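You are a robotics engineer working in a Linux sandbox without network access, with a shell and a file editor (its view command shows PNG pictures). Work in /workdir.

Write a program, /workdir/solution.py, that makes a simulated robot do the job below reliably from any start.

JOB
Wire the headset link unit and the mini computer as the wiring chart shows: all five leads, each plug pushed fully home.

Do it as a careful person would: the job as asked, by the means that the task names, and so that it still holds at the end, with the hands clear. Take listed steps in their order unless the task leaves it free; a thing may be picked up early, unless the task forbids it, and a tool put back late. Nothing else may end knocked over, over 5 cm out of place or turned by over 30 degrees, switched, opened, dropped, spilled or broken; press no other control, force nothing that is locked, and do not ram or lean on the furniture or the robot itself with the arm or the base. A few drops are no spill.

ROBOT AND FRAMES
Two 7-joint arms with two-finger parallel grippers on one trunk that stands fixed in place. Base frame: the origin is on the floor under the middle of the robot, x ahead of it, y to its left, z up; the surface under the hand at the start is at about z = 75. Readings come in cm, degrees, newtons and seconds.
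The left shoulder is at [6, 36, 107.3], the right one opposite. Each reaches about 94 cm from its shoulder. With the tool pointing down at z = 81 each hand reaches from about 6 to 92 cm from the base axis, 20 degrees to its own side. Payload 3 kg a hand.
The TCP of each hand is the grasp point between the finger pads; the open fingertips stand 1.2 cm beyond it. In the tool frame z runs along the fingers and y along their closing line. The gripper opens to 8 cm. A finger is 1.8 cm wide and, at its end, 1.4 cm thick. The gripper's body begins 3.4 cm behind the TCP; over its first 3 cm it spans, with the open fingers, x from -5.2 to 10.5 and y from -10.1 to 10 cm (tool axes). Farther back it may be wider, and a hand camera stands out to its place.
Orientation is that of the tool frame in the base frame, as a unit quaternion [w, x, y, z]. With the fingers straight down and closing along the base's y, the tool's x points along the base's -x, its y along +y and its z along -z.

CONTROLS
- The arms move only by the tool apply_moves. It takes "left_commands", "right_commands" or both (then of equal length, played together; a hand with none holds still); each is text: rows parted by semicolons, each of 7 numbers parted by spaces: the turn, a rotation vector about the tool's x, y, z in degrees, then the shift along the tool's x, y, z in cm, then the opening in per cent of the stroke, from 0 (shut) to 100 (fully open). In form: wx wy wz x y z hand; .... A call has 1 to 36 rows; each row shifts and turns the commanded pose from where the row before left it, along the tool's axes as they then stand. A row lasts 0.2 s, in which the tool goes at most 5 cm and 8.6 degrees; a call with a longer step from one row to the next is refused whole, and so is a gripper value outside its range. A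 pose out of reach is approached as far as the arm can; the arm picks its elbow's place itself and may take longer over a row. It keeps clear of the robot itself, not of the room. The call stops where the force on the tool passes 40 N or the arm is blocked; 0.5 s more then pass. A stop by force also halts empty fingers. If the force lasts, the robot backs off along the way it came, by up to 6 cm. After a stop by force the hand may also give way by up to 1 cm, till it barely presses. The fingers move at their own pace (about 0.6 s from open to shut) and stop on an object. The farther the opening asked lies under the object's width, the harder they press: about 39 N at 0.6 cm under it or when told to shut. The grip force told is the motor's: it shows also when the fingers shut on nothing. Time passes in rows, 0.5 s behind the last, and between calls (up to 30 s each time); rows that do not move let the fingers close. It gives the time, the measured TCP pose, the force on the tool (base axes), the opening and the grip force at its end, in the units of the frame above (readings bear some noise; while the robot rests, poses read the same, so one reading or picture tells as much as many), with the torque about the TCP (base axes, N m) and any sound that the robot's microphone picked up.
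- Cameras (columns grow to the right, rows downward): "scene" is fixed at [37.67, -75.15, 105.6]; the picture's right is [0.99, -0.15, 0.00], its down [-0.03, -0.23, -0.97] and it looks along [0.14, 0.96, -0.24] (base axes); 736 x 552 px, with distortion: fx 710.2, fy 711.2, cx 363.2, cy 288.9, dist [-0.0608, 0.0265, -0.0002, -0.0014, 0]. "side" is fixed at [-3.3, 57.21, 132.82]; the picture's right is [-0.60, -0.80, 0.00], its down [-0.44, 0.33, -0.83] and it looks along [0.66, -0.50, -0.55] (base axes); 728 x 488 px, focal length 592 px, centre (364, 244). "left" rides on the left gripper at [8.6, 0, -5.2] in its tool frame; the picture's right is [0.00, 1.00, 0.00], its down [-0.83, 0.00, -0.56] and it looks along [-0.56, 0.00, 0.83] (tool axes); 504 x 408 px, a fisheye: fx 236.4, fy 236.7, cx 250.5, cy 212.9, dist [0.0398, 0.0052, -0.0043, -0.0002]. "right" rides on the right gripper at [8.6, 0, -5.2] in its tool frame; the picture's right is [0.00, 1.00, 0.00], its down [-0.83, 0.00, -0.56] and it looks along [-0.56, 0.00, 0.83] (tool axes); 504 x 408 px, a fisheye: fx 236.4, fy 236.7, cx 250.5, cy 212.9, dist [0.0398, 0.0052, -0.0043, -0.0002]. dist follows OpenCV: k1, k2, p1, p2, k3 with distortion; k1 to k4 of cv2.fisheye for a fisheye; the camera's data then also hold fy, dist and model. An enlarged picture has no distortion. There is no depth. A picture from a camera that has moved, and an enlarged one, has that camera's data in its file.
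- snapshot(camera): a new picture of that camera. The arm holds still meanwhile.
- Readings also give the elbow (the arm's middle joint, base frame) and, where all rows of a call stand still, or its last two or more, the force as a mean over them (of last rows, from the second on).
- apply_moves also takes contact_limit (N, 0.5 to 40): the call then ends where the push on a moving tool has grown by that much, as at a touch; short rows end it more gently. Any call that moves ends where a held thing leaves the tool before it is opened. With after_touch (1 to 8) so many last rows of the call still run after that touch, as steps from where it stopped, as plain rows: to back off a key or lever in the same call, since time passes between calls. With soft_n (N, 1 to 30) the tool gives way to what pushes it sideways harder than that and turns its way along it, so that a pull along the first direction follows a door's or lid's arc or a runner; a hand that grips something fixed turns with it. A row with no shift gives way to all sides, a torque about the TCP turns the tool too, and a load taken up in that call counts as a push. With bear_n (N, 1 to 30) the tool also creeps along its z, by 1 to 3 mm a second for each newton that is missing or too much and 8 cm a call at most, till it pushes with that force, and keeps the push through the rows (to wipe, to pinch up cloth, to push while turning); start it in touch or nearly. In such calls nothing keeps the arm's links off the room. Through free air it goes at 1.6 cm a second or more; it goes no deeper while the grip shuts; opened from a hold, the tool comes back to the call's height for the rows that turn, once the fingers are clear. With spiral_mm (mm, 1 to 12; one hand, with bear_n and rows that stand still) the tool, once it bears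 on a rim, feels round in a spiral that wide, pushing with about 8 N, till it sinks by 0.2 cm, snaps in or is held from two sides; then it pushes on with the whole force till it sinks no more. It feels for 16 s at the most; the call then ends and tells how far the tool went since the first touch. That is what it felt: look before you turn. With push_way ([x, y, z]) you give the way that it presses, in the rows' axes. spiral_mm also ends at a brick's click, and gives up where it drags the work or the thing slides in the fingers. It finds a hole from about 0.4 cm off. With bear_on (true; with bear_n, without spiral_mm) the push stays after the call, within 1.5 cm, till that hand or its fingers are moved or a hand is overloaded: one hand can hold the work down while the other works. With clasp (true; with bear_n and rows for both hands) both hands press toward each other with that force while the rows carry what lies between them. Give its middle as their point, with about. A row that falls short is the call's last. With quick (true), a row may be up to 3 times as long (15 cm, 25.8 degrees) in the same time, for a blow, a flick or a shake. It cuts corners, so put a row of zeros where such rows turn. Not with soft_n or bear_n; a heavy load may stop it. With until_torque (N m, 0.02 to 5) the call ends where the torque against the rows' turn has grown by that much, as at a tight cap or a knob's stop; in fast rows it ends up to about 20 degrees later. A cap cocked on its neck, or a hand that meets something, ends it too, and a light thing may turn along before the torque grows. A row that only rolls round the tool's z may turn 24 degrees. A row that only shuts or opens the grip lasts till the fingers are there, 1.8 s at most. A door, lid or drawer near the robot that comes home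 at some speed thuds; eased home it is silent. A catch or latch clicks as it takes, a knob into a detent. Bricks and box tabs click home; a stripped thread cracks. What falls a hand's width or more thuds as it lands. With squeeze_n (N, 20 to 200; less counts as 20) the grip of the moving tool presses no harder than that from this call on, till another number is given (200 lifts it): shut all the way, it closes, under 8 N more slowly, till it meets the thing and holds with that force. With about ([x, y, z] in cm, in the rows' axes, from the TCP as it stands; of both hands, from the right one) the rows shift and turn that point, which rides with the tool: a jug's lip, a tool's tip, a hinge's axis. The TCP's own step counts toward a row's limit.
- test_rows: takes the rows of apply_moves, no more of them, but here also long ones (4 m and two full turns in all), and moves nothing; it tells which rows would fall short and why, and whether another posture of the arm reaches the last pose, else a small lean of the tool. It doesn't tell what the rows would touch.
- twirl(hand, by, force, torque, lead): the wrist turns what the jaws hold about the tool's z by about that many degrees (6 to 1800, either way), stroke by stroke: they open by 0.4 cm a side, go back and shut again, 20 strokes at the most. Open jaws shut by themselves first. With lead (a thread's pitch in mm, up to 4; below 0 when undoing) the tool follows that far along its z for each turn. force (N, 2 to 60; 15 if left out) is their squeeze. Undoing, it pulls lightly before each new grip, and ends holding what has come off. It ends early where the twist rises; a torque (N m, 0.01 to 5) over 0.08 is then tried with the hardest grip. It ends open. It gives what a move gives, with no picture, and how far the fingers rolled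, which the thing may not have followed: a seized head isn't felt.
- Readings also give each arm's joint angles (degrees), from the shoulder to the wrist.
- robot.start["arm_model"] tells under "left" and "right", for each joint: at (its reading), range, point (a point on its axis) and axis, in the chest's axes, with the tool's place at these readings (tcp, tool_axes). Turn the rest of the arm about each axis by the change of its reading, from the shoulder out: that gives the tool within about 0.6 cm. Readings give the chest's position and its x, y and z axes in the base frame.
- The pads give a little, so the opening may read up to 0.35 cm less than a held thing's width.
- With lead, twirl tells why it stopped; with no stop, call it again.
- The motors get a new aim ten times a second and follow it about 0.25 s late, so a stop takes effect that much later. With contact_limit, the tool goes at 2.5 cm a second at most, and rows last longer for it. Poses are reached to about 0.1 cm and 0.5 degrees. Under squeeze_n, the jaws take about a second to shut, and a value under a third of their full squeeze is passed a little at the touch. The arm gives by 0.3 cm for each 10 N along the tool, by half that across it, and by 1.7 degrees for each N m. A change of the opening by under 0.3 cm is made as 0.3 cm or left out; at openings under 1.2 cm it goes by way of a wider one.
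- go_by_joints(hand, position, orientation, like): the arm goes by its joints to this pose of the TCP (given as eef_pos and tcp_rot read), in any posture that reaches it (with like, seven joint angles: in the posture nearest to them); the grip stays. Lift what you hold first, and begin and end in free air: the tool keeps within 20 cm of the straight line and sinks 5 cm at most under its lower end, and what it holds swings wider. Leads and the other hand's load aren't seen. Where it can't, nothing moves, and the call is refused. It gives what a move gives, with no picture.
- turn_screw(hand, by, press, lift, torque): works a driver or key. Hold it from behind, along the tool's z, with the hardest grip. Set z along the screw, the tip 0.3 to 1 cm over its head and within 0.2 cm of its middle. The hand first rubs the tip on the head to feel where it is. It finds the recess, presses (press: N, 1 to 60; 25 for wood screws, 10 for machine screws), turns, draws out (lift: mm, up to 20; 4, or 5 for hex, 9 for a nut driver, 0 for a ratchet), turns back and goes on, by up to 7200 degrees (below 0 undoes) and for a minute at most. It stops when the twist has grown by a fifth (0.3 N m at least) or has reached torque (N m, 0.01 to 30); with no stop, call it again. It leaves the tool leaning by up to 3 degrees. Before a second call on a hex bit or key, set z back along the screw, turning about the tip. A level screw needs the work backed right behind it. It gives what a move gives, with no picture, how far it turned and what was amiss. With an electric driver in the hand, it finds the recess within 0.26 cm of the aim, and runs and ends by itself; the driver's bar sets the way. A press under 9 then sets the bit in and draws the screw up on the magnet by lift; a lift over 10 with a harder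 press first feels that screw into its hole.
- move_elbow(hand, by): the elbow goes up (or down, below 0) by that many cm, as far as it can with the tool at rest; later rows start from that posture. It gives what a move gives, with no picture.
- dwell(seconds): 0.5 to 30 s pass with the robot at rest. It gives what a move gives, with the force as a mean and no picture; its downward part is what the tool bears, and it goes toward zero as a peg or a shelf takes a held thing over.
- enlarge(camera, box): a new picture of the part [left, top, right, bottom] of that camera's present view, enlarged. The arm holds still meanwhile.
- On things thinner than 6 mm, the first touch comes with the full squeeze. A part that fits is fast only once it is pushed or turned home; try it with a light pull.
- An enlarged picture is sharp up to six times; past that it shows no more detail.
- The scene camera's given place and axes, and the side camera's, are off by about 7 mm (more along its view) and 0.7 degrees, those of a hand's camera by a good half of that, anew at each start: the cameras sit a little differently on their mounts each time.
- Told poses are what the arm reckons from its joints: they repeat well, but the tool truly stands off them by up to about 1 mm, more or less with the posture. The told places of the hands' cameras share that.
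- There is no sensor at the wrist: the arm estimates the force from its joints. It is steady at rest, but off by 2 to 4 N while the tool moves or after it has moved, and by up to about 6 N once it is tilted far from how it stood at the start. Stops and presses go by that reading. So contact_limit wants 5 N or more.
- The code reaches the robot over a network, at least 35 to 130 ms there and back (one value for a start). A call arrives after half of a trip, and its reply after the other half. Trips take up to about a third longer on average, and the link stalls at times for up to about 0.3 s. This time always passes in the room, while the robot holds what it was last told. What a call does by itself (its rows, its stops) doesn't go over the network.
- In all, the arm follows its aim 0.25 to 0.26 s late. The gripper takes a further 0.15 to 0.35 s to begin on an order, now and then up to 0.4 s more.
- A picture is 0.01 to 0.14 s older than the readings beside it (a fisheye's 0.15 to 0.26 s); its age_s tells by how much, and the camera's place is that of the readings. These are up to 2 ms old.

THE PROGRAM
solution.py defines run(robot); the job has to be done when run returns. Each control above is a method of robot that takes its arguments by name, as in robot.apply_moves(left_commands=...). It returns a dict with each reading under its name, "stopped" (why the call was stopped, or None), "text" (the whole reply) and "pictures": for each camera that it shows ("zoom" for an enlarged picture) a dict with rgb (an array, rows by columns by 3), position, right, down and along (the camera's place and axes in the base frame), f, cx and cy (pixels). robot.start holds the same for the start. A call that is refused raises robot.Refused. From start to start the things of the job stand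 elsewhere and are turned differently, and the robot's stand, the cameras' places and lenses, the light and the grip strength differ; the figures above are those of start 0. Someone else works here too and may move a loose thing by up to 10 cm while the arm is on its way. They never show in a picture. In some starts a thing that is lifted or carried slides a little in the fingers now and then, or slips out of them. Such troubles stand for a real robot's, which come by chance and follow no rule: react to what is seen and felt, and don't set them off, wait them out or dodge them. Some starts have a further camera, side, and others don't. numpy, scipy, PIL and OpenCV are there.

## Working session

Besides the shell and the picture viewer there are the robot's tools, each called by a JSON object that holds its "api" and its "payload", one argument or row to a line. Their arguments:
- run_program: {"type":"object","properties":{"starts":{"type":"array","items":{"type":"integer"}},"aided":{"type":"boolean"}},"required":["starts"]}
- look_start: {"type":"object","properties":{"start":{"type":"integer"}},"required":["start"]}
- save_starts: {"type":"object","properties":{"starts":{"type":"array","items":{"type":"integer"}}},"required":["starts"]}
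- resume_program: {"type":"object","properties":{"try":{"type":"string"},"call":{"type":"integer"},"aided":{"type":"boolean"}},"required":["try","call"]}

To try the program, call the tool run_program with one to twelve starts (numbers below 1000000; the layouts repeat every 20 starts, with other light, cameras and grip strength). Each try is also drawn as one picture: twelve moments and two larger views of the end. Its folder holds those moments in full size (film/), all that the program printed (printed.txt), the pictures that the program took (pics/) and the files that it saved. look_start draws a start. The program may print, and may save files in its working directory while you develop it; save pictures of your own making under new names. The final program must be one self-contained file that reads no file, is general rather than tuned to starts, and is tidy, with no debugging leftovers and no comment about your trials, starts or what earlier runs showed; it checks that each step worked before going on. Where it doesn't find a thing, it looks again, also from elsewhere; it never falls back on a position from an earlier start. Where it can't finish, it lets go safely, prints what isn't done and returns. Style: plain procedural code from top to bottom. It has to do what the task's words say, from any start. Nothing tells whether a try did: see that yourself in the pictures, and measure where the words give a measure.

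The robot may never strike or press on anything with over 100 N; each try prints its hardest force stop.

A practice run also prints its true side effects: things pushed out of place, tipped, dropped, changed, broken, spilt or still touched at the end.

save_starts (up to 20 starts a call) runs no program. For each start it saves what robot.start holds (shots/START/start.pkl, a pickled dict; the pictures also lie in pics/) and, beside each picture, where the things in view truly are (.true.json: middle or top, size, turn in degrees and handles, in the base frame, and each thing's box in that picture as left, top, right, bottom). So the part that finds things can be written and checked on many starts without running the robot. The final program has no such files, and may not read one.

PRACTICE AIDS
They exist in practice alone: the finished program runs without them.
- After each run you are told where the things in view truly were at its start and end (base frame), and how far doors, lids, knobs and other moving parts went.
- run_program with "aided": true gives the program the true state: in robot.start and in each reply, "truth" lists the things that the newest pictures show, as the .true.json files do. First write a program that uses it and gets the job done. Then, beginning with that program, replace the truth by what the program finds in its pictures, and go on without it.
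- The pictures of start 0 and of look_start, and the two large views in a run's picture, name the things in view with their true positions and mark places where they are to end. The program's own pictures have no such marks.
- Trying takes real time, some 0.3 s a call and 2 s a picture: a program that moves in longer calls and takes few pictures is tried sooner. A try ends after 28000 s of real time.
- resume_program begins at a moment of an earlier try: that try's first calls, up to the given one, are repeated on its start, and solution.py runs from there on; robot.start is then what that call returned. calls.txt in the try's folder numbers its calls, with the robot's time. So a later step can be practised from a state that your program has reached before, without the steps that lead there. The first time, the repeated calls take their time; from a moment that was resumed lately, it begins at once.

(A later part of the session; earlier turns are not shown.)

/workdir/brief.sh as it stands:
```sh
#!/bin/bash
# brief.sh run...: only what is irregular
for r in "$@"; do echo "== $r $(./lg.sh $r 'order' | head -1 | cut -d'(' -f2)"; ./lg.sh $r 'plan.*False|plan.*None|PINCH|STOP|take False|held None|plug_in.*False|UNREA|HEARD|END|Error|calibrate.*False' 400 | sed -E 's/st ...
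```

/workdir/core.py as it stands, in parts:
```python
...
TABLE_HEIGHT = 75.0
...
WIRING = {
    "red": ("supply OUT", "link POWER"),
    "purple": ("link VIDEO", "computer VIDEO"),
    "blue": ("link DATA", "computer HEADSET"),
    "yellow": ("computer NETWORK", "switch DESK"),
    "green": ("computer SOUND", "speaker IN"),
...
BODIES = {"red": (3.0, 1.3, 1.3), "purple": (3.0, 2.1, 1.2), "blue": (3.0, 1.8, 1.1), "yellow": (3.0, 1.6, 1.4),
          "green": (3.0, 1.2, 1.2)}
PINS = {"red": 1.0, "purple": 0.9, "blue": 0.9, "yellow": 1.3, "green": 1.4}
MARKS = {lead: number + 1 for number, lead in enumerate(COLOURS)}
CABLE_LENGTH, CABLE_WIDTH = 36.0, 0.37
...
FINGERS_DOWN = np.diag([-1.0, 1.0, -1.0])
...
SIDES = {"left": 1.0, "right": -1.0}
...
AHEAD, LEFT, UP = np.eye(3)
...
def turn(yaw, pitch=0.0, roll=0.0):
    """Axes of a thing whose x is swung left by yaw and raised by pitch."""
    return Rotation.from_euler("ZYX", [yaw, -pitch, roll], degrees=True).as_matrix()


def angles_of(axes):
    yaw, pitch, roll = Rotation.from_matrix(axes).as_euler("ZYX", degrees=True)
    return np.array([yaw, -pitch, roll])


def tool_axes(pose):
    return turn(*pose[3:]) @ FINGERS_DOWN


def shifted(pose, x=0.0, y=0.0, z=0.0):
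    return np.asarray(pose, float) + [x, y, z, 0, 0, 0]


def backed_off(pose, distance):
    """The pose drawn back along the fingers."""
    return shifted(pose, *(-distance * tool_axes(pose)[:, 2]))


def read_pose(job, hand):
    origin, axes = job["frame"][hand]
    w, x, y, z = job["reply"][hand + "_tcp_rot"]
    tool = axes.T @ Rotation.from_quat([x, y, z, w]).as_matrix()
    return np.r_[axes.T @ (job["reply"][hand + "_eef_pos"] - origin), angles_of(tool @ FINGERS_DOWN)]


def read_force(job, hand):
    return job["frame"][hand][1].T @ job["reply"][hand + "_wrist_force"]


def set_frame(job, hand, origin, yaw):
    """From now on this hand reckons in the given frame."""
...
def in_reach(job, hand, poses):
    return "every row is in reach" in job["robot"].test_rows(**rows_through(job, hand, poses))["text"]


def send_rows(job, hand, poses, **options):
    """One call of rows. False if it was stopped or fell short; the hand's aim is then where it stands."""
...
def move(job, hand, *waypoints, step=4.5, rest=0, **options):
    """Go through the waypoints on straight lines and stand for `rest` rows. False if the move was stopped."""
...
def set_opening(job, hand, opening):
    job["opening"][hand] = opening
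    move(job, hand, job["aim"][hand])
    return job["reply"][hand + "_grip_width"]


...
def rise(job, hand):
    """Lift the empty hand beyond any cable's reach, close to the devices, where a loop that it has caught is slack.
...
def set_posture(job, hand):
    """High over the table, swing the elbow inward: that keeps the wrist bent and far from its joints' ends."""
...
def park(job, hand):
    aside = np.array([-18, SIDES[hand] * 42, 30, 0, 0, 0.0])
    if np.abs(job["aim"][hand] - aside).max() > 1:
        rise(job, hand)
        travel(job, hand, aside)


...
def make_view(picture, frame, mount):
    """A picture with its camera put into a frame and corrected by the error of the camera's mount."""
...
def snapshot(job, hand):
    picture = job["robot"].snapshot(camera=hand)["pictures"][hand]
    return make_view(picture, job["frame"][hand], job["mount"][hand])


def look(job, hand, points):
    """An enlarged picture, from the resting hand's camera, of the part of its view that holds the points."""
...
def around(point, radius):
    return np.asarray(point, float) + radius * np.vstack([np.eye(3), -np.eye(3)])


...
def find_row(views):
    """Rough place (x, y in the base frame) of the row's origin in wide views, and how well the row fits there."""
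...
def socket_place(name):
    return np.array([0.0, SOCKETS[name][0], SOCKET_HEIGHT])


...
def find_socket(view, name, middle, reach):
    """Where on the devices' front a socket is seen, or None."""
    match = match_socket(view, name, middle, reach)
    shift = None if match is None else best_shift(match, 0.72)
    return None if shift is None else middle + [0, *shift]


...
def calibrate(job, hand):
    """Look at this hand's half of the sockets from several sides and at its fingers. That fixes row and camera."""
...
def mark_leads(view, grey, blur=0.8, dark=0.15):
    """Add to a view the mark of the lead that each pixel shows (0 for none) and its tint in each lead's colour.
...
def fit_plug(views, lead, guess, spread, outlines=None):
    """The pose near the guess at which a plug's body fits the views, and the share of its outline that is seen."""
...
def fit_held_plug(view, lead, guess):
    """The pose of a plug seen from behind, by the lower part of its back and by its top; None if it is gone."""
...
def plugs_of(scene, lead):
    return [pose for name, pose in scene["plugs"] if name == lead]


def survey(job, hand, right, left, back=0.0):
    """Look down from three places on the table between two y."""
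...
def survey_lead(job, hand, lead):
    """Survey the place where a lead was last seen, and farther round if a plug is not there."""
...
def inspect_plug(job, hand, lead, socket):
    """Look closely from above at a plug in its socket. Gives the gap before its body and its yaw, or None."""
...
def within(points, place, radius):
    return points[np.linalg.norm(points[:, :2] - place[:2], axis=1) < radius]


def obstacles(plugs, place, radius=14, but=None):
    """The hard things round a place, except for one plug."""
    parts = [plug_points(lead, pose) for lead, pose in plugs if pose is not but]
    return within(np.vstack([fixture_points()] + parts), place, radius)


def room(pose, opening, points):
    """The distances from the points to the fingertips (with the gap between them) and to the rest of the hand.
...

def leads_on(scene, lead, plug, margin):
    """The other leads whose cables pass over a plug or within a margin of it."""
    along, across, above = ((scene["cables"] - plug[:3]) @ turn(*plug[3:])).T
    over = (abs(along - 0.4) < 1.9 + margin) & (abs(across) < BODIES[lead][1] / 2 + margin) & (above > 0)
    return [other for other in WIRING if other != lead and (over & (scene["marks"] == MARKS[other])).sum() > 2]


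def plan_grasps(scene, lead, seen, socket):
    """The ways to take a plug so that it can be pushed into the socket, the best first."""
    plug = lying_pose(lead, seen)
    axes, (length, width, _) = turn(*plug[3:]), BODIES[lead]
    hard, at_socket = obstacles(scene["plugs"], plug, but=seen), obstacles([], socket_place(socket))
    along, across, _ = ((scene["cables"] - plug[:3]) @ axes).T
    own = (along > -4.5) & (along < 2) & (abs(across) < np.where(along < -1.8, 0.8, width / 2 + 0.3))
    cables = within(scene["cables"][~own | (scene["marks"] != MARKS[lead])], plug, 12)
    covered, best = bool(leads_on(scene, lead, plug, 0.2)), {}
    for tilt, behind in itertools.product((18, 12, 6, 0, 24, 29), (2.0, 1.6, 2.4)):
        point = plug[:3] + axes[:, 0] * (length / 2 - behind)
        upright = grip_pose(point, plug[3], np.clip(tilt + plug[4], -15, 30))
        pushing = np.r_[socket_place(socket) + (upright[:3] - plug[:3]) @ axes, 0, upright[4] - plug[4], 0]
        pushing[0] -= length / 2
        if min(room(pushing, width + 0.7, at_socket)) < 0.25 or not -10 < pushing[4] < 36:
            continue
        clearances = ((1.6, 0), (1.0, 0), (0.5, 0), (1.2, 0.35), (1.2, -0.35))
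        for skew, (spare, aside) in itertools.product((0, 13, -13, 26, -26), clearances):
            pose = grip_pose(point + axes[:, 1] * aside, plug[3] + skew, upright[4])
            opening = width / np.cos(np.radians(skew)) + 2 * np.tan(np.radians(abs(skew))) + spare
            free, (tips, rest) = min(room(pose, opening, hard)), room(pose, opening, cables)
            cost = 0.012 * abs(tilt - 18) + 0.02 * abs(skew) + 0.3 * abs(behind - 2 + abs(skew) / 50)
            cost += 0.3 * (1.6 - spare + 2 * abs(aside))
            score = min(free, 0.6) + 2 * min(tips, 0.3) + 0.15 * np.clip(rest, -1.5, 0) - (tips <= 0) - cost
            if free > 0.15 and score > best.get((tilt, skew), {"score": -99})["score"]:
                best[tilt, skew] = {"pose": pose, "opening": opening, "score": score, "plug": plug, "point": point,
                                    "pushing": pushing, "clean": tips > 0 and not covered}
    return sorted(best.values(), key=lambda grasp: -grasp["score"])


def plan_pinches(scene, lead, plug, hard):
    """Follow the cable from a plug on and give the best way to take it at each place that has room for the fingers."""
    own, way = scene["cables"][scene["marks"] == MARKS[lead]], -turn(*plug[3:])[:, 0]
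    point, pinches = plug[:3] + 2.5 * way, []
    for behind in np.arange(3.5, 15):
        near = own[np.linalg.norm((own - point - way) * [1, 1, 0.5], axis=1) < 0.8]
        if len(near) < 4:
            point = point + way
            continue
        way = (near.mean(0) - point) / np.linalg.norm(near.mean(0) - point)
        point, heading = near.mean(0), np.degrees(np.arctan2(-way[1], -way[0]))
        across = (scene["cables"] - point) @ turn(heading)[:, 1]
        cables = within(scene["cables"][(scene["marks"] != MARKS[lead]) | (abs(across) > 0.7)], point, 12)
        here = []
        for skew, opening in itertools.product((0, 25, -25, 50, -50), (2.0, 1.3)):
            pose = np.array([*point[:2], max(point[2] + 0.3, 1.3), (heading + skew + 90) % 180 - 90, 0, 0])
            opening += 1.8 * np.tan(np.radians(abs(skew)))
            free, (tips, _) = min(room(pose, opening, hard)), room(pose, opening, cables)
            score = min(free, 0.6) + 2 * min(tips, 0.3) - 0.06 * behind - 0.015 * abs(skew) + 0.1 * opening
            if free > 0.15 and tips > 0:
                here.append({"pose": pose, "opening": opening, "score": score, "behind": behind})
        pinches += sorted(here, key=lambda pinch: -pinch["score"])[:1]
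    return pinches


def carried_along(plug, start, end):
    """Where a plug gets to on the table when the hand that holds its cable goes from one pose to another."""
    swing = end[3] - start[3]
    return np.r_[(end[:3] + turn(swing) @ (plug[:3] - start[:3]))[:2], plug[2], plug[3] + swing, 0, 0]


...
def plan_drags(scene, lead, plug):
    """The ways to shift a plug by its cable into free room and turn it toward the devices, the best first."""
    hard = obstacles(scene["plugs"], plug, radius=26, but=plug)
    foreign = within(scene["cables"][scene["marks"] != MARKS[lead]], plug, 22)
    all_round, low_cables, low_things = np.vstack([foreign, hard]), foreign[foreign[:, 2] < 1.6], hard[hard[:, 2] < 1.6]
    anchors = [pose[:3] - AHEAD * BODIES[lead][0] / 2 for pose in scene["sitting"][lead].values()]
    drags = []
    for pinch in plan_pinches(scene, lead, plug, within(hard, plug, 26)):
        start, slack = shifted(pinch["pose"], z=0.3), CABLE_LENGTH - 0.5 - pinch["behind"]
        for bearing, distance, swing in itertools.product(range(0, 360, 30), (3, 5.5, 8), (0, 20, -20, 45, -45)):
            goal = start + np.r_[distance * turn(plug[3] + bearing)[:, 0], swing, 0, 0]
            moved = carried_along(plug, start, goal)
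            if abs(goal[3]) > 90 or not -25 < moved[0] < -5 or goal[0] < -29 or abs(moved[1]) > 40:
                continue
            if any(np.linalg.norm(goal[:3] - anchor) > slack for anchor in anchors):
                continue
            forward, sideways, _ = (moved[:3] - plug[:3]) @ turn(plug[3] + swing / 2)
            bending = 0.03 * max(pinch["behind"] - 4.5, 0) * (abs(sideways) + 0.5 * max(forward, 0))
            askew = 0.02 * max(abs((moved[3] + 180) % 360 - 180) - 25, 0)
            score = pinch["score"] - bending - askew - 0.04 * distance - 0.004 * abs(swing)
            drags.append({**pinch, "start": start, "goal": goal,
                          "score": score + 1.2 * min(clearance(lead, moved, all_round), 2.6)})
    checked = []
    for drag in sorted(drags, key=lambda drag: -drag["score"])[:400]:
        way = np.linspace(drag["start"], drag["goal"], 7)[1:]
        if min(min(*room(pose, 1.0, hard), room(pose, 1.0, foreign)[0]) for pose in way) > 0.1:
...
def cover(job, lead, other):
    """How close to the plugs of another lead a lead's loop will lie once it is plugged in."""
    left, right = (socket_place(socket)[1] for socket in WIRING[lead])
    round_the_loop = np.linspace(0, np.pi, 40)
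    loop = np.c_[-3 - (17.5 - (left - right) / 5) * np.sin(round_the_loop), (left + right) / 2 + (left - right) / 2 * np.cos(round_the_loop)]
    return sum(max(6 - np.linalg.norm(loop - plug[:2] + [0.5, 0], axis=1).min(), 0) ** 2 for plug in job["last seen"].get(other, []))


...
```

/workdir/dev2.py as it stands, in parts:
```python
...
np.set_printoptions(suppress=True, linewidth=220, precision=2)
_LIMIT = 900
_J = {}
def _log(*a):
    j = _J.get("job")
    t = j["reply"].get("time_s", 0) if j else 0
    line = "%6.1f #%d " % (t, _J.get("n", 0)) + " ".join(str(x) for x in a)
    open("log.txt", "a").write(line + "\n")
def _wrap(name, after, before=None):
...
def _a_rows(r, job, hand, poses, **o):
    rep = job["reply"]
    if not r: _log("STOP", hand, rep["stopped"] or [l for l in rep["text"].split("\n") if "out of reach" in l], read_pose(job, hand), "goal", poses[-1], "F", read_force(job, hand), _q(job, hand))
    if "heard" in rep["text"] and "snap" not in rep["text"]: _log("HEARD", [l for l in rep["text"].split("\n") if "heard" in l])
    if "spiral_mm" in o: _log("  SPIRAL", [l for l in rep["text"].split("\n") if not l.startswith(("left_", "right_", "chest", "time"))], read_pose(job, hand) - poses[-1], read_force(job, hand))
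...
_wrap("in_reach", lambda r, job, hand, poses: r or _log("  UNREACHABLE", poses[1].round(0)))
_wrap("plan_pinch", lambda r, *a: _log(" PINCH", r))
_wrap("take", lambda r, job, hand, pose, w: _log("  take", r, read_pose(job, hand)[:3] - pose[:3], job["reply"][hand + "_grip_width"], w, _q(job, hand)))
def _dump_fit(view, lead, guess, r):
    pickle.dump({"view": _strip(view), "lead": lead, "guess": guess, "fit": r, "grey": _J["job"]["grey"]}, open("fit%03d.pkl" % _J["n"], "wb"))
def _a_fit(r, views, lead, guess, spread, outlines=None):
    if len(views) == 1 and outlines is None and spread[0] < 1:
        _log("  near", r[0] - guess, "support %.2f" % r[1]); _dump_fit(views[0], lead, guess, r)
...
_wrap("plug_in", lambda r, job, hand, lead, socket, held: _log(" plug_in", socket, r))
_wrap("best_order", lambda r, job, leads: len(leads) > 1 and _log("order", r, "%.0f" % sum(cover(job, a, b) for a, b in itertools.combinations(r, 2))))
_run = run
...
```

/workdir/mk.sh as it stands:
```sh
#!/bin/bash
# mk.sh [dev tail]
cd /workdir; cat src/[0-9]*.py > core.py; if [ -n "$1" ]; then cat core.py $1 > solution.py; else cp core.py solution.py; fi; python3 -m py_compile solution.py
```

View /workdir/v/a.png

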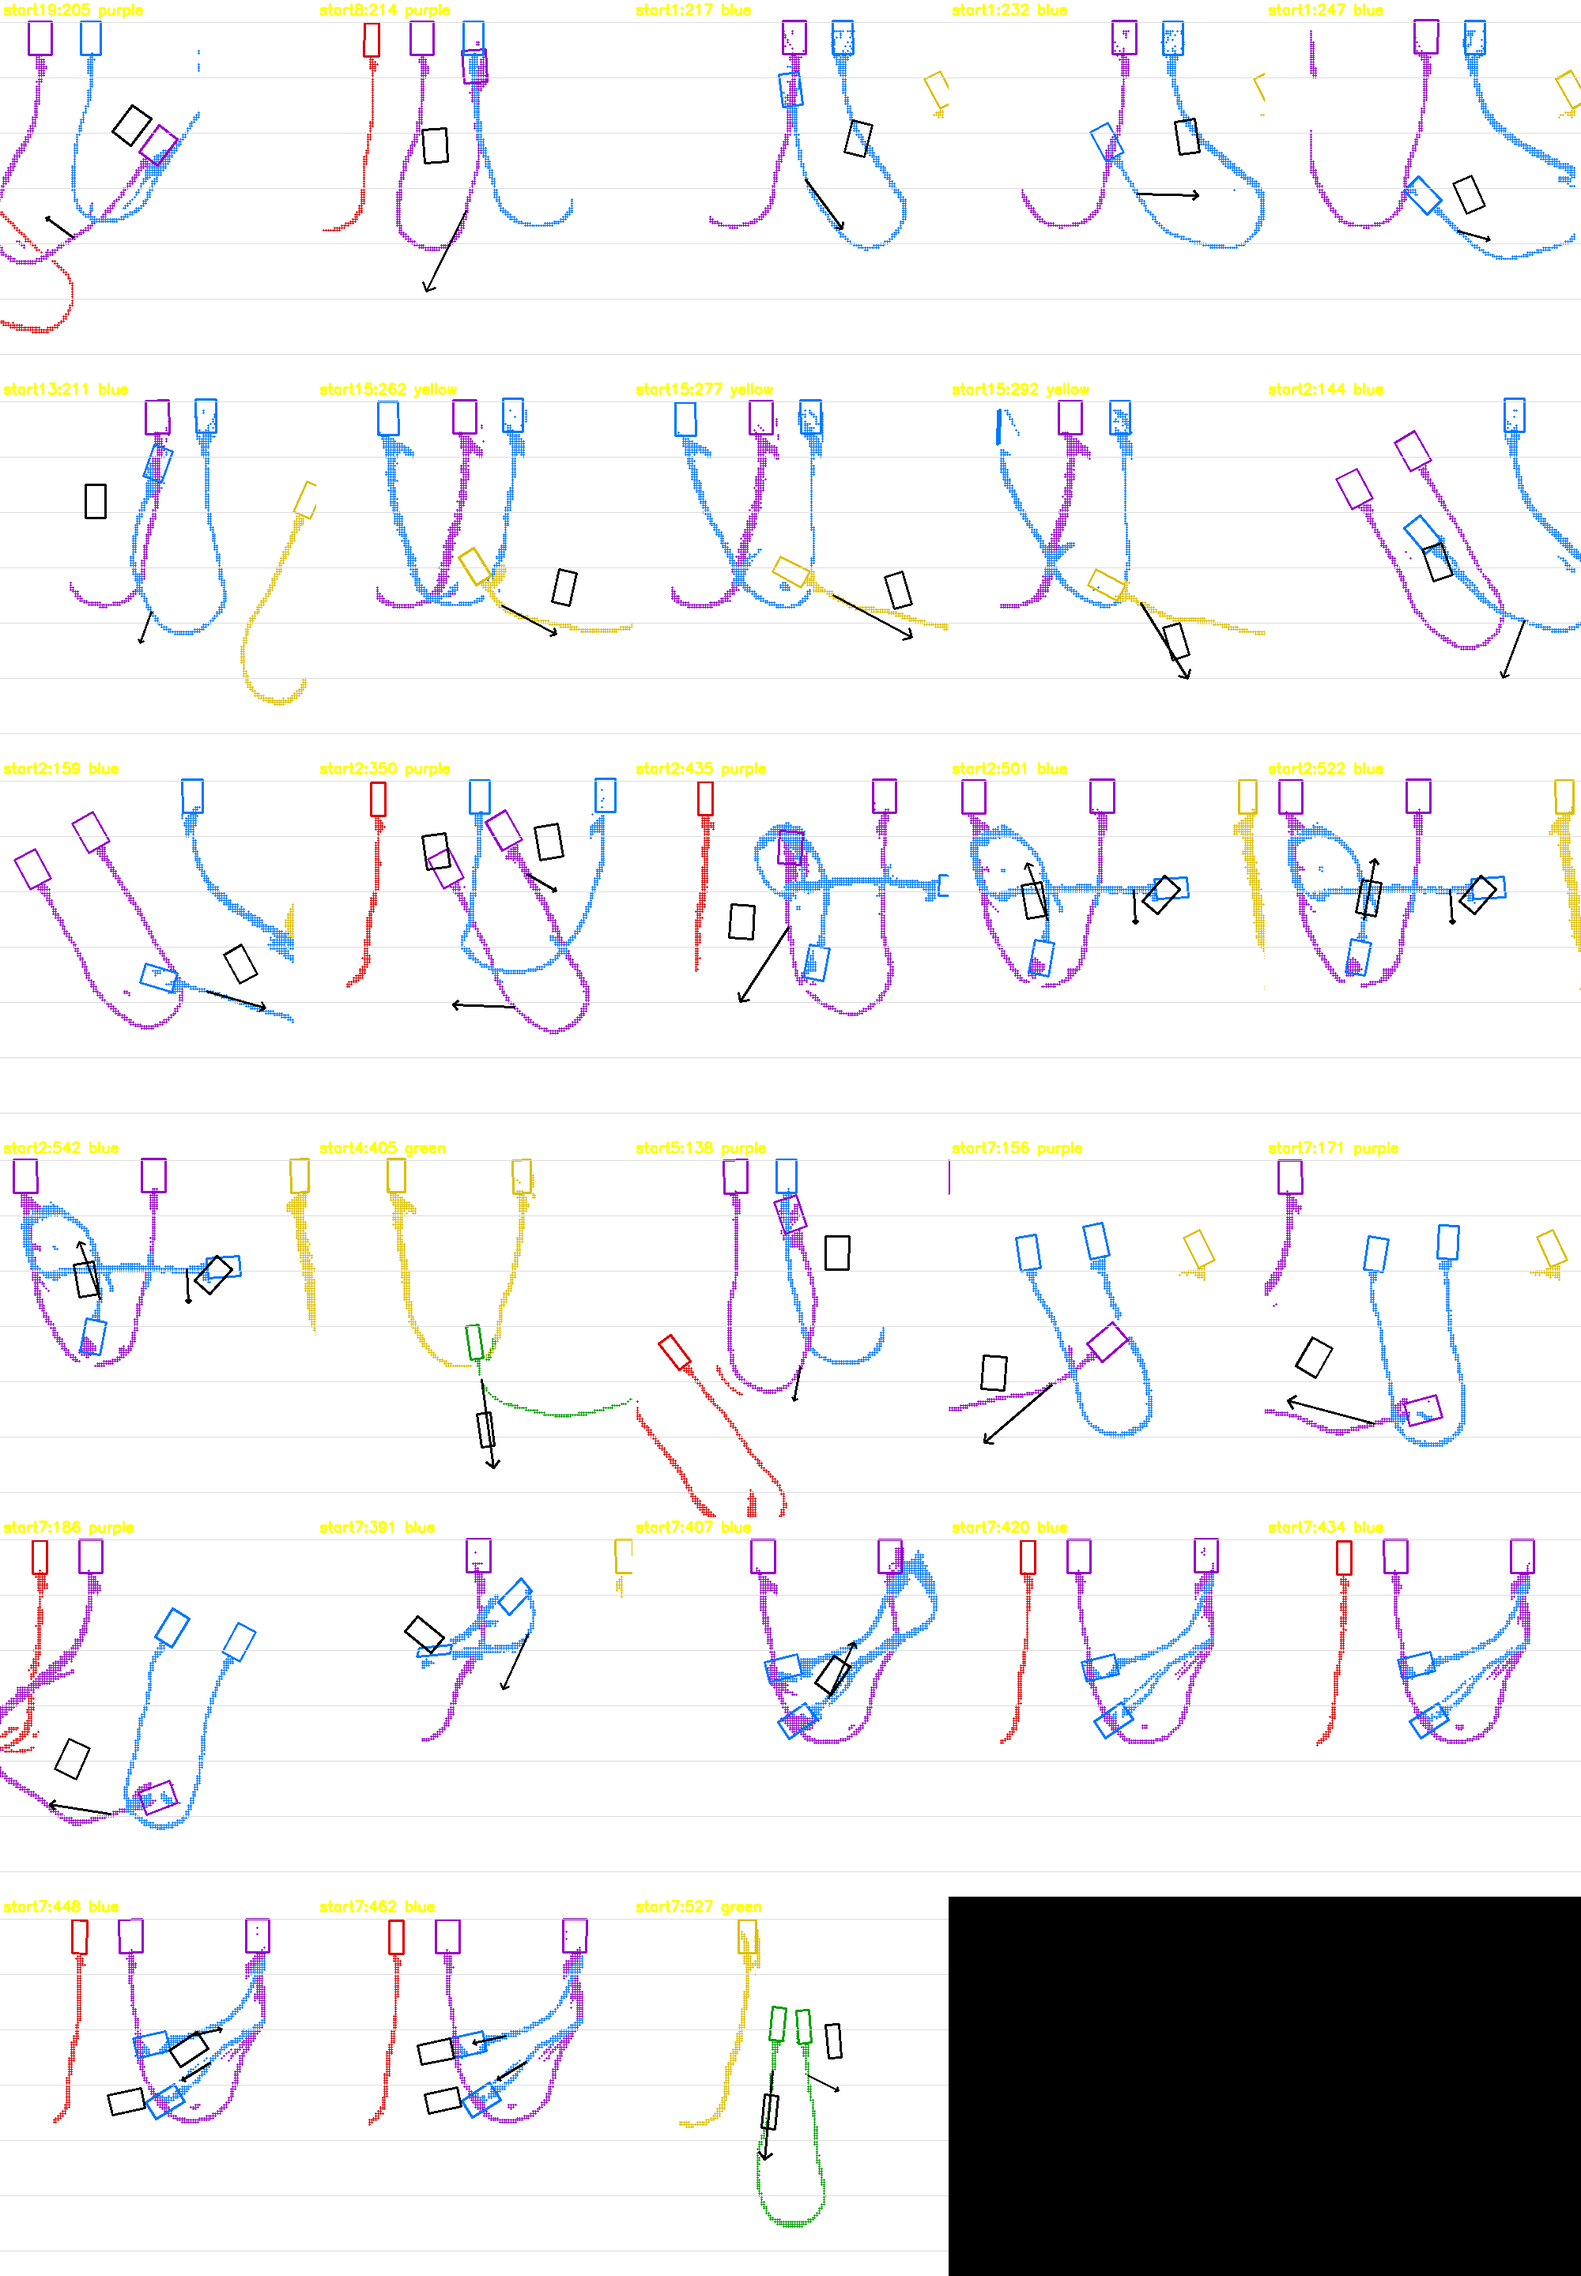

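```bash
cd /workdir && python3 - <<'E'
s=open('src/50_grasp.py').read()
def rep(a,b):
    global s
    assert s.count(a)==1,a
    s=s.replace(a,b)
a=s.index('def leads_on'); b=s.index('def plan_grasps')
s=s[:a]+'''def leads_at(scene, lead, plug, margin, level):
    """The other leads whose cables pass a plug or the start of its cable within a margin, higher than a level."""
    along, across, above = ((scene["cables"] - plug[:3]) @ turn(*plug[3:5])).T
    near = (along > -1.2 - 4 * margin) & (along < 2.3 + margin) & (abs(across) < BODIES[lead][1] / 2 + margin)
    heights = {other: above[near & (scene["marks"] == MARKS[other])] for other in WIRING if other != lead}
    return [other for other, seen in heights.items() if len(seen) > 3 and np.median(seen) > level]


'''+s[b:]
rep('bool(leads_on(scene, lead, plug, 0.2))','bool(leads_at(scene, lead, plug, 0.2, 0))')
rep('bending = 0.03 *','bending = 0.05 *')
rep('plan_pinches(scene, lead, plug, within(hard, plug, 26))','plan_pinches(scene, lead, plug, hard)')
open('src/50_grasp.py','w').write(s)
E
cat > src/60_work.py <<'E'


# ---------------------------------------------------------------- plugging in

def carrying_way(start, goal):
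    """Waypoints that lift a plug over the other leads and bring it to a pose before the devices."""
    height = 7.5 if abs(start[3]) < 40 else 11.5
    lifted = backed_off(start, max(height - start[2], 0) / np.cos(np.radians(start[4])))
    return [lifted, shifted(lifted, x=min(goal[0] - lifted[0], 0)), shifted(goal, z=height - goal[2]), goal]


def untried(job, grasps):
    return [grasp for grasp in grasps
            if not any((abs(grasp["pose"] - pose) < [0.4, 0.4, 0.4, 4, 4, 4]).all() for pose in job["failed grasps"])]


def choose_grasp(job, hand, scene, lead, plug, socket):
    """The best grasp of a plug that the arm can follow all the way into the socket, or None."""
    for grasp in untried(job, plan_grasps(scene, lead, plug, socket))[:12]:
        pose, pushing = grasp["pose"], grasp["pushing"]
        way = [backed_off(pose, 15), pose, *carrying_way(pose, shifted(pushing, x=-3.5, z=-1)),
               shifted(pushing, x=1), backed_off(pushing, 11)]
        if in_reach(job, hand, way):
            return {**grasp, "socket": socket, "seen": plug}
    return None


def next_grasp(job, hand, scene, lead, pairs):
    """The grasp for the first (plug, socket) pair that is clear of other cables, else for the first that has one."""
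    hemmed_in = None
    for plug, socket in pairs:
        grasp = choose_grasp(job, hand, scene, lead, plug, socket)
        if grasp and grasp["clean"]:
            return grasp
        hemmed_in = hemmed_in or grasp
    return hemmed_in


def approach(job, hand, grasp):
    """Come to 6 cm from a grasp, over the devices first and then along the fingers."""
    job["opening"][hand] = grasp["opening"]
    return move(job, hand, backed_off(grasp["pose"], 15), backed_off(grasp["pose"], 6), rest=3)


def take(job, hand, pose, width):
    """Go down to the pose and shut the fingers. True if they then hold a thing of that width."""
    for distance in (2.5, 0.7, 0):
        lag = np.clip(job["aim"][hand] - read_pose(job, hand), -0.3, 0.3)[:3]
        if not move(job, hand, shifted(backed_off(pose, distance), *lag), step=0.4, contact_limit=9):
            break
    if np.linalg.norm(read_pose(job, hand)[:3] - pose[:3]) > 0.4:
        return False
    return -0.36 < set_opening(job, hand, 0.0) - width < 0.15


def let_go(job, hand, opening):
    """Open the fingers no more than there is room for, and draw the hand back."""
    if job["opening"][hand] < opening:
        set_opening(job, hand, opening)
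    rise(job, hand)


def pick_plug(job, hand, lead, grasp):
    """Check from close by that the plug is still there, and take it. Gives how it sits in the tool's axes, or None."""
    plug = grasp["plug"]
    if approach(job, hand, grasp):
        view = mark_leads(look(job, hand, around(plug[:3], 3.5)), job["grey"][hand])
        seen, support = fit_plug([view], lead, plug, [0.3, 0.3, 0.01, 4, 0.5, 0.5])
        shift = seen[:3] - plug[:3]
        in_place = support > 0.4 and np.linalg.norm(shift) < 0.45
        if in_place and take(job, hand, shifted(grasp["pose"], *shift), BODIES[lead][1]):
            pose = read_pose(job, hand)
            axes = turn(pose[3], plug[4])
            middle = grasp["point"] + shift + axes[:, 0] * np.linalg.norm(plug[:3] - grasp["point"])
            return {"place": (middle - pose[:3]) @ tool_axes(pose) * [1, 0, 1], "axes": tool_axes(pose).T @ axes}
    job["failed grasps"].append(grasp["pose"])
    let_go(job, hand, grasp["opening"])
    return None


def holding_pose(held, lead, tip):
    """The hand's pose at which the held plug points straight ahead and has its tip at a place."""
    pose = np.r_[0, 0, 0, angles_of(held["axes"].T @ FINGERS_DOWN)]
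    local_tip = held["place"] + held["axes"][:, 0] * (BODIES[lead][0] / 2 + PINS[lead])
    return shifted(pose, *(tip - tool_axes(pose) @ local_tip))


def sight_plug_and_socket(job, hand, lead, socket, held):
    """See in one picture how the plug sits in the fingers (None if it is lost) and where the socket is."""
    pose, place = read_pose(job, hand), socket_place(socket)
    tool = tool_axes(pose)
    guess = np.r_[pose[:3] + tool @ held["place"], angles_of(tool @ held["axes"])]
    view = look(job, hand, np.vstack([around(guess[:3], 2.7), around(place, 1.8)]))
    mark_leads(view, job["grey"][hand], blur=1.5, dark=0.04)
    plug, seen = fit_held_plug(view, lead, guess), find_socket(view, socket, place, 0.3)
    if plug is None or abs(job["reply"][hand + "_grip_width"] - BODIES[lead][1]) > 0.4:
        return None, place
    return {"place": (plug[:3] - pose[:3]) @ tool, "axes": tool.T @ turn(*plug[3:])}, place if seen is None else seen


def push_ahead(job, hand, distance, idle):
    """Advance the hand's aim. Gives the force it then pushes with and how far it truly went."""
    start = read_pose(job, hand)
    move(job, hand, shifted(job["aim"][hand], x=distance), step=0.35)
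    return idle - read_force(job, hand)[0], read_pose(job, hand)[0] - start[0]


def ease_off(job, hand):
    move(job, hand, shifted(job["aim"][hand], x=read_pose(job, hand)[0] - job["aim"][hand][0] - 0.03))


def push_home(job, hand, idle, firm=14):
    """Push in short steps till the plug goes no farther under a firm push, then ease off."""
    stalls = 0
    for _ in range(12):
        force, went = push_ahead(job, hand, 0.25, idle)
        stalls = stalls + 1 if went < 0.04 else 0
        if force > 33 or job["reply"]["stopped"] or (force > firm and stalls >= (1 if job["snapped"] else 2)):
            break
    ease_off(job, hand)


def feel_for_socket(job, hand):
    """With the pin on the rim, feel round for the opening."""
    pose = job["aim"][hand]
    send_rows(job, hand, [pose] * 2, bear_n=10, spiral_mm=3, push_way=list(AHEAD @ tool_axes(pose)))
    job["aim"][hand] = read_pose(job, hand)


def insert(job, hand, goal):
    """From a pose that has the pin half a centimetre before the socket, push the plug in. True if it snapped in."""
    move(job, hand, shifted(goal, x=-0.7), goal, step=1.0, rest=1)
    move(job, hand, shifted(goal, *(goal - read_pose(job, hand))[:3]), rest=1)
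    job["snapped"], idle = False, read_force(job, hand)[0]
    push_ahead(job, hand, 0.65, idle)
    push_home(job, hand, idle)
    if not job["snapped"] and read_pose(job, hand)[0] - goal[0] < 1.0:
        feel_for_socket(job, hand)
        push_home(job, hand, idle)
    if not job["snapped"]:
        move(job, hand, shifted(job["aim"][hand], x=goal[0] - 0.7 - job["aim"][hand][0]), step=0.5)
    return job["snapped"]


def plug_in(job, hand, lead, socket, held):
    """Bring the held plug to its socket and push it home. True if it snapped in."""
    before = socket_place(socket) - [2.5, 0, 1.15]
    if not move(job, hand, *carrying_way(job["aim"][hand], holding_pose(held, lead, before)), step=2.5, rest=3):
        return False
    for _ in range(4):
        held, place = sight_plug_and_socket(job, hand, lead, socket, held)
        if held is None:
            return False
        goal = holding_pose(held, lead, place - 0.5 * AHEAD)
        if min(room(shifted(goal, x=0.5 + PINS[lead]), BODIES[lead][1], obstacles([], goal))) < -0.1:
            return False
        if abs(goal[3:] - job["aim"][hand][3:]).max() < 4 and insert(job, hand, goal):
            return True
        move(job, hand, holding_pose(held, lead, before), step=1.0, rest=3)
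    return False


def put_back(job, hand, grasp):
    """Lay what the hand still holds where it was taken from."""
    if job["reply"][hand + "_grip_width"] > 0.6:
        pose = job["aim"][hand]
        move(job, hand, shifted(pose, x=min(grasp["pushing"][0] - 3.5 - pose[0], 0)), step=1.0)
        *way, _ = carrying_way(grasp["pose"], job["aim"][hand])
        move(job, hand, *way[::-1], step=2.5)
        move(job, hand, shifted(grasp["pose"], z=0.2), step=0.5, contact_limit=8)


def wire_plug(job, hand, scene, lead, grasp):
    """Take a plug and push it home, from the table or from where it sits in its socket."""
    socket, held = grasp["socket"], pick_plug(job, hand, lead, grasp)
    if held is None:
        return
    if socket in scene["sitting"][lead]:
        job["snapped"] = False
        push_home(job, hand, read_force(job, hand)[0], firm=24)
        if read_pose(job, hand)[0] - holding_pose(held, lead, socket_place(socket))[0] > PINS[lead] - 0.6:
            job["home"].add(socket)
    elif plug_in(job, hand, lead, socket, held):
        job["home"].add(socket)
        others = [pose for pose in plugs_of(scene, lead) if pose is not grasp["seen"]]
        job["last seen"][lead] = [socket_place(socket)] + others
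    else:
        put_back(job, hand, grasp)
    let_go(job, hand, BODIES[lead][1] + 0.7)


def choose_drag(job, hand, scene, lead):
    """The best way within the arm's reach to shift one of a lead's loose plugs, or None."""
    drags = [drag for plug in scene["loose"][lead] for drag in untried(job, plan_drags(scene, lead, plug))]
    for drag in sorted(drags, key=lambda drag: -drag["score"])[:60:4]:
        if in_reach(job, hand, [backed_off(drag["pose"], 15), drag["pose"], drag["goal"], backed_off(drag["goal"], 7)]):
            return drag
    return None


def drag_free(job, hand, drag):
    """Shift a plug that can't be gripped by its cable."""
    if approach(job, hand, drag) and take(job, hand, drag["pose"], CABLE_WIDTH):
        if not move(job, hand, drag["start"], drag["goal"], step=0.5, contact_limit=10):
            back = drag["start"][:3] - job["aim"][hand][:3]
            move(job, hand, shifted(job["aim"][hand], *(back / max(np.linalg.norm(back), 1))), step=0.5)
            job["failed grasps"].append(drag["pose"])
    else:
        job["failed grasps"].append(drag["pose"])
    let_go(job, hand, drag["opening"])


# ---------------------------------------------------------------- the job

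def open_leads(job):
    return [lead for lead in WIRING if not job["home"] >= set(WIRING[lead])]


def use_hand(job, lead):
    """The hand on the side of the lead's sockets; the other one is put aside."""
    on_left = sum(socket_place(socket)[1] for socket in WIRING[lead]) > 0
    park(job, "right" if on_left else "left")
    return "left" if on_left else "right"


def note_progress(job, scene, lead):
    """Strike off plugs that are no longer seen home. Gives the (plug, socket) pairs still to do, the next first."""
    sitting = scene["sitting"][lead]
    empty = [socket for socket in WIRING[lead] if socket not in sitting]
    job["home"] -= {*empty, *(socket for socket, plug in sitting.items() if plug[0] + BODIES[lead][0] / 2 < -0.6)}
    pairs = list(zip(sorted(scene["loose"][lead], key=lambda plug: -plug[1]), empty))
    if sum(socket_place(socket)[1] - plug[1] for plug, socket in pairs) < 0:
        pairs.reverse()
    return [(plug, socket) for socket, plug in sitting.items() if socket not in job["home"]] + pairs


def wire_lead(job, lead):
    """Work on a lead till both its plugs are seen home. False if it is left because another one lies in its way."""
    hand, drags = use_hand(job, lead), 0
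    for _ in range(8):
        scene = survey_lead(job, hand, lead)
        pairs = note_progress(job, scene, lead)
        in_the_way = {(lead, other) for plug in scene["loose"][lead] for other in leads_at(scene, lead, plug, 1.2, -0.55)
                      if other in open_leads(job)}
        if in_the_way - job["in the way"]:
            job["in the way"] |= in_the_way
            return False
        grasp = next_grasp(job, hand, scene, lead, pairs)
        drag = drags < 3 and not (grasp and grasp["clean"]) and choose_drag(job, hand, scene, lead)
        if drag:
            drag_free(job, hand, drag)
            drags += 1
        elif grasp:
            wire_plug(job, hand, scene, lead, grasp)
        else:
            break
    return True


def hindrance(job, lead, later):
    """The cost of doing a lead before another: that one lies in its way, or its loop will lie on that one's plugs."""
    left, right = (socket_place(socket)[1] for socket in WIRING[lead])
    angles, depth = np.linspace(0, np.pi, 40), 17.5 - (left - right) / 5
    loop = np.c_[-3 - depth * np.sin(angles), (left + right) / 2 + (left - right) / 2 * np.cos(angles)]
    distances = [np.linalg.norm(loop - plug[:2] + [0.5, 0], axis=1).min() for plug in job["last seen"].get(later, [])]
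    return sum(max(6 - distance, 0) ** 2 for distance in distances) + 60 * ((lead, later) in job["in the way"])


def best_order(job, leads):
    """The order in which the leads get least in each other's way."""
    costs = {pair: hindrance(job, *pair) for pair in itertools.permutations(leads, 2)}
    return min(itertools.permutations(leads), key=lambda order: sum(map(costs.get, itertools.combinations(order, 2))))


def check_all(job):
    """Look closely at each plug, and strike off those that stand out. One that sits askew is set straight once."""
    for lead, sockets in WIRING.items():
        for socket in (socket for socket in sockets if socket in job["home"]):
            seat = inspect_plug(job, use_hand(job, lead), lead, socket)
            askew = seat is not None and abs(seat[1]) > 4.5 and socket not in job["straightened"]
            if askew:
                job["straightened"].add(socket)
            if seat is None or seat[0] > 0.45 or askew:
                job["home"].remove(socket)


def find_devices(job):
    """Find the row in the hand cameras' wide views, from elsewhere if need be, and make it both hands' frame."""
    for back, outward, up in ((0, 0, 0), (8, 0, 6), (0, 8, 0), (6, 0, 4)):
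        for hand in SIDES:
            move(job, hand, shifted(job["aim"][hand], -back, SIDES[hand] * outward, up), rest=1)
        place, score = find_row([snapshot(job, hand) for hand in SIDES])
        if score > 0.55:
            for hand in SIDES:
                set_frame(job, hand, [*place, TABLE_HEIGHT], 0)
            return True
    return False


def wire_all(job):
    """Fix both cameras by the sockets, take a first look at the leads, and wire them."""
    for hand, other in (("left", "right"), ("right", "left")):
        park(job, other)
        set_posture(job, hand)
        if not (calibrate(job, hand) or calibrate(job, hand)):
            print(f"The {hand} hand's camera can't make out the sockets.")
            return
        survey(job, hand, SIDES[hand] * 17 - 26, SIDES[hand] * 17 + 26)
    turns = dict.fromkeys(WIRING, 0)
    while leads := [lead for lead in open_leads(job) if turns[lead] < 5]:
        fewest = min(turns[lead] for lead in leads)
        lead = best_order(job, [lead for lead in leads if turns[lead] == fewest])[0]
        turns[lead] += wire_lead(job, lead)
        if all(turns[lead] == 5 for lead in open_leads(job)):
            check_all(job)


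def stand_down(job, hand):
    """Lay down whatever the hand still holds, and put the hand aside."""
    if job["opening"][hand] == 0:
        pose = job["aim"][hand]
        clear = shifted(pose, x=min(-7 - pose[0], 0))
        move(job, hand, clear, shifted(clear, z=1.8 - pose[2]), step=0.5, contact_limit=8)
        let_go(job, hand, 3.0)
    park(job, hand)


def run(robot):
    job = {"robot": robot, "reply": robot.start, "snapped": False, "home": set(), "straightened": set(),
           "in the way": set(), "failed grasps": [], "last seen": {}, "grey": {}, "aim": {}, "frame": {}, "mount": {},
           "opening": {}, "camera axes": {}}
    for hand in SIDES:
        job["frame"][hand], job["mount"][hand], job["opening"][hand] = (np.zeros(3), np.eye(3)), np.zeros(6), 8.0
        job["aim"][hand] = read_pose(job, hand)
        camera = make_view(robot.start["pictures"][hand], job["frame"][hand], job["mount"][hand])
        job["camera axes"][hand] = tool_axes(job["aim"][hand]).T @ camera["axes"]
    if find_devices(job):
        try:
            wire_all(job)
        except robot.Refused as refusal:
            print(f"The robot refused a step: {refusal}")
        for hand in SIDES:
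            stand_down(job, hand)
    else:
        print("The devices were not found.")
    missing = [f"{lead} lead to {socket}" for lead in WIRING for socket in WIRING[lead] if socket not in job["home"]]
    print("Not done: " + ", ".join(missing) if missing else "All five leads are plugged home.")
E
python3 - <<'E'
s=open('/workdir/dev2.py').read()
import re
s=s.replace('_LIMIT = 900','_LIMIT = 1400')
s=s.replace('''_wrap("plan_pinch", lambda r, *a: _log(" PINCH", r))''','''def _a_drag(r, job, hand, scene, lead):
    if r is None: _log(" DRAG None"); return
    plug = min(scene["loose"][lead], key=lambda p: abs(np.linalg.norm(p[:2] - r["pose"][:2]) - r["behind"]))
    _log(" DRAG", lead, "behind", r["behind"], "score %.1f" % r["score"], r["start"][[0, 1, 3]].round(1), (r["goal"] - r["start"])[[0, 1, 3]].round(1), "from", plug[[0, 1, 3]].round(1), "to", carried_along(plug, r["start"], r["goal"])[[0, 1, 3]].round(1))
_wrap("choose_drag", _a_drag)
def _a_insp(r, job, hand, lead, socket):
    _log(" inspect", socket, r and np.array(r)); _dump_fit(_J["views"][-1], lead, socket, r)
_wrap("inspect_plug", _a_insp)
_wrap("wire_lead", lambda r, job, lead: r or _log(" WAIT", lead, job["in the way"]))''')
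s=s.replace('sum(cover(job, a, b)','sum(hindrance(job, a, b)')
s=s.replace('''if "heard" in rep["text"] and "snap" not in rep["text"]:''','''if "heard" in rep["text"] and ("snap" not in rep["text"] or job["opening"][hand] > 0 or read_pose(job, hand)[0] < -3.5):''')
s=s.replace('''    if len(views) == 1 and outlines is None and spread[0] < 1:''','''    if len(views) == 1 and outlines is None and spread[0] == 0.3:''')
open('/workdir/dev2.py','w').write(s)
E
sed -i 's/PINCH|STOP/DRAG|WAIT|SPIRAL|STOP/' brief.sh; ./mk.sh dev2.py; awk 'length>120{print FILENAME":"FNR": "length}' src/*.py; python3 -m pyflakes core.py 2>&1 | head; python3 --version
```

```text
src/60_work.py:243: 121
python3.13: No module named pyflakes
Python 3.13.15
```

```bash
cd /workdir && python3 - <<'E'
s=open('src/60_work.py').read()
s=s.replace('''        in_the_way = {(lead, other) for plug in scene["loose"][lead] for other in leads_at(scene, lead, plug, 1.2, -0.55)
                      if other in open_leads(job)}
''','''        near = [other for plug in scene["loose"][lead] for other in leads_at(scene, lead, plug, 1.2, -0.55)]
        in_the_way = {(lead, other) for other in near if other in open_leads(job)}
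''')
open('src/60_work.py','w').write(s)
E
./mk.sh dev2.py
```

```text
(no output)
```

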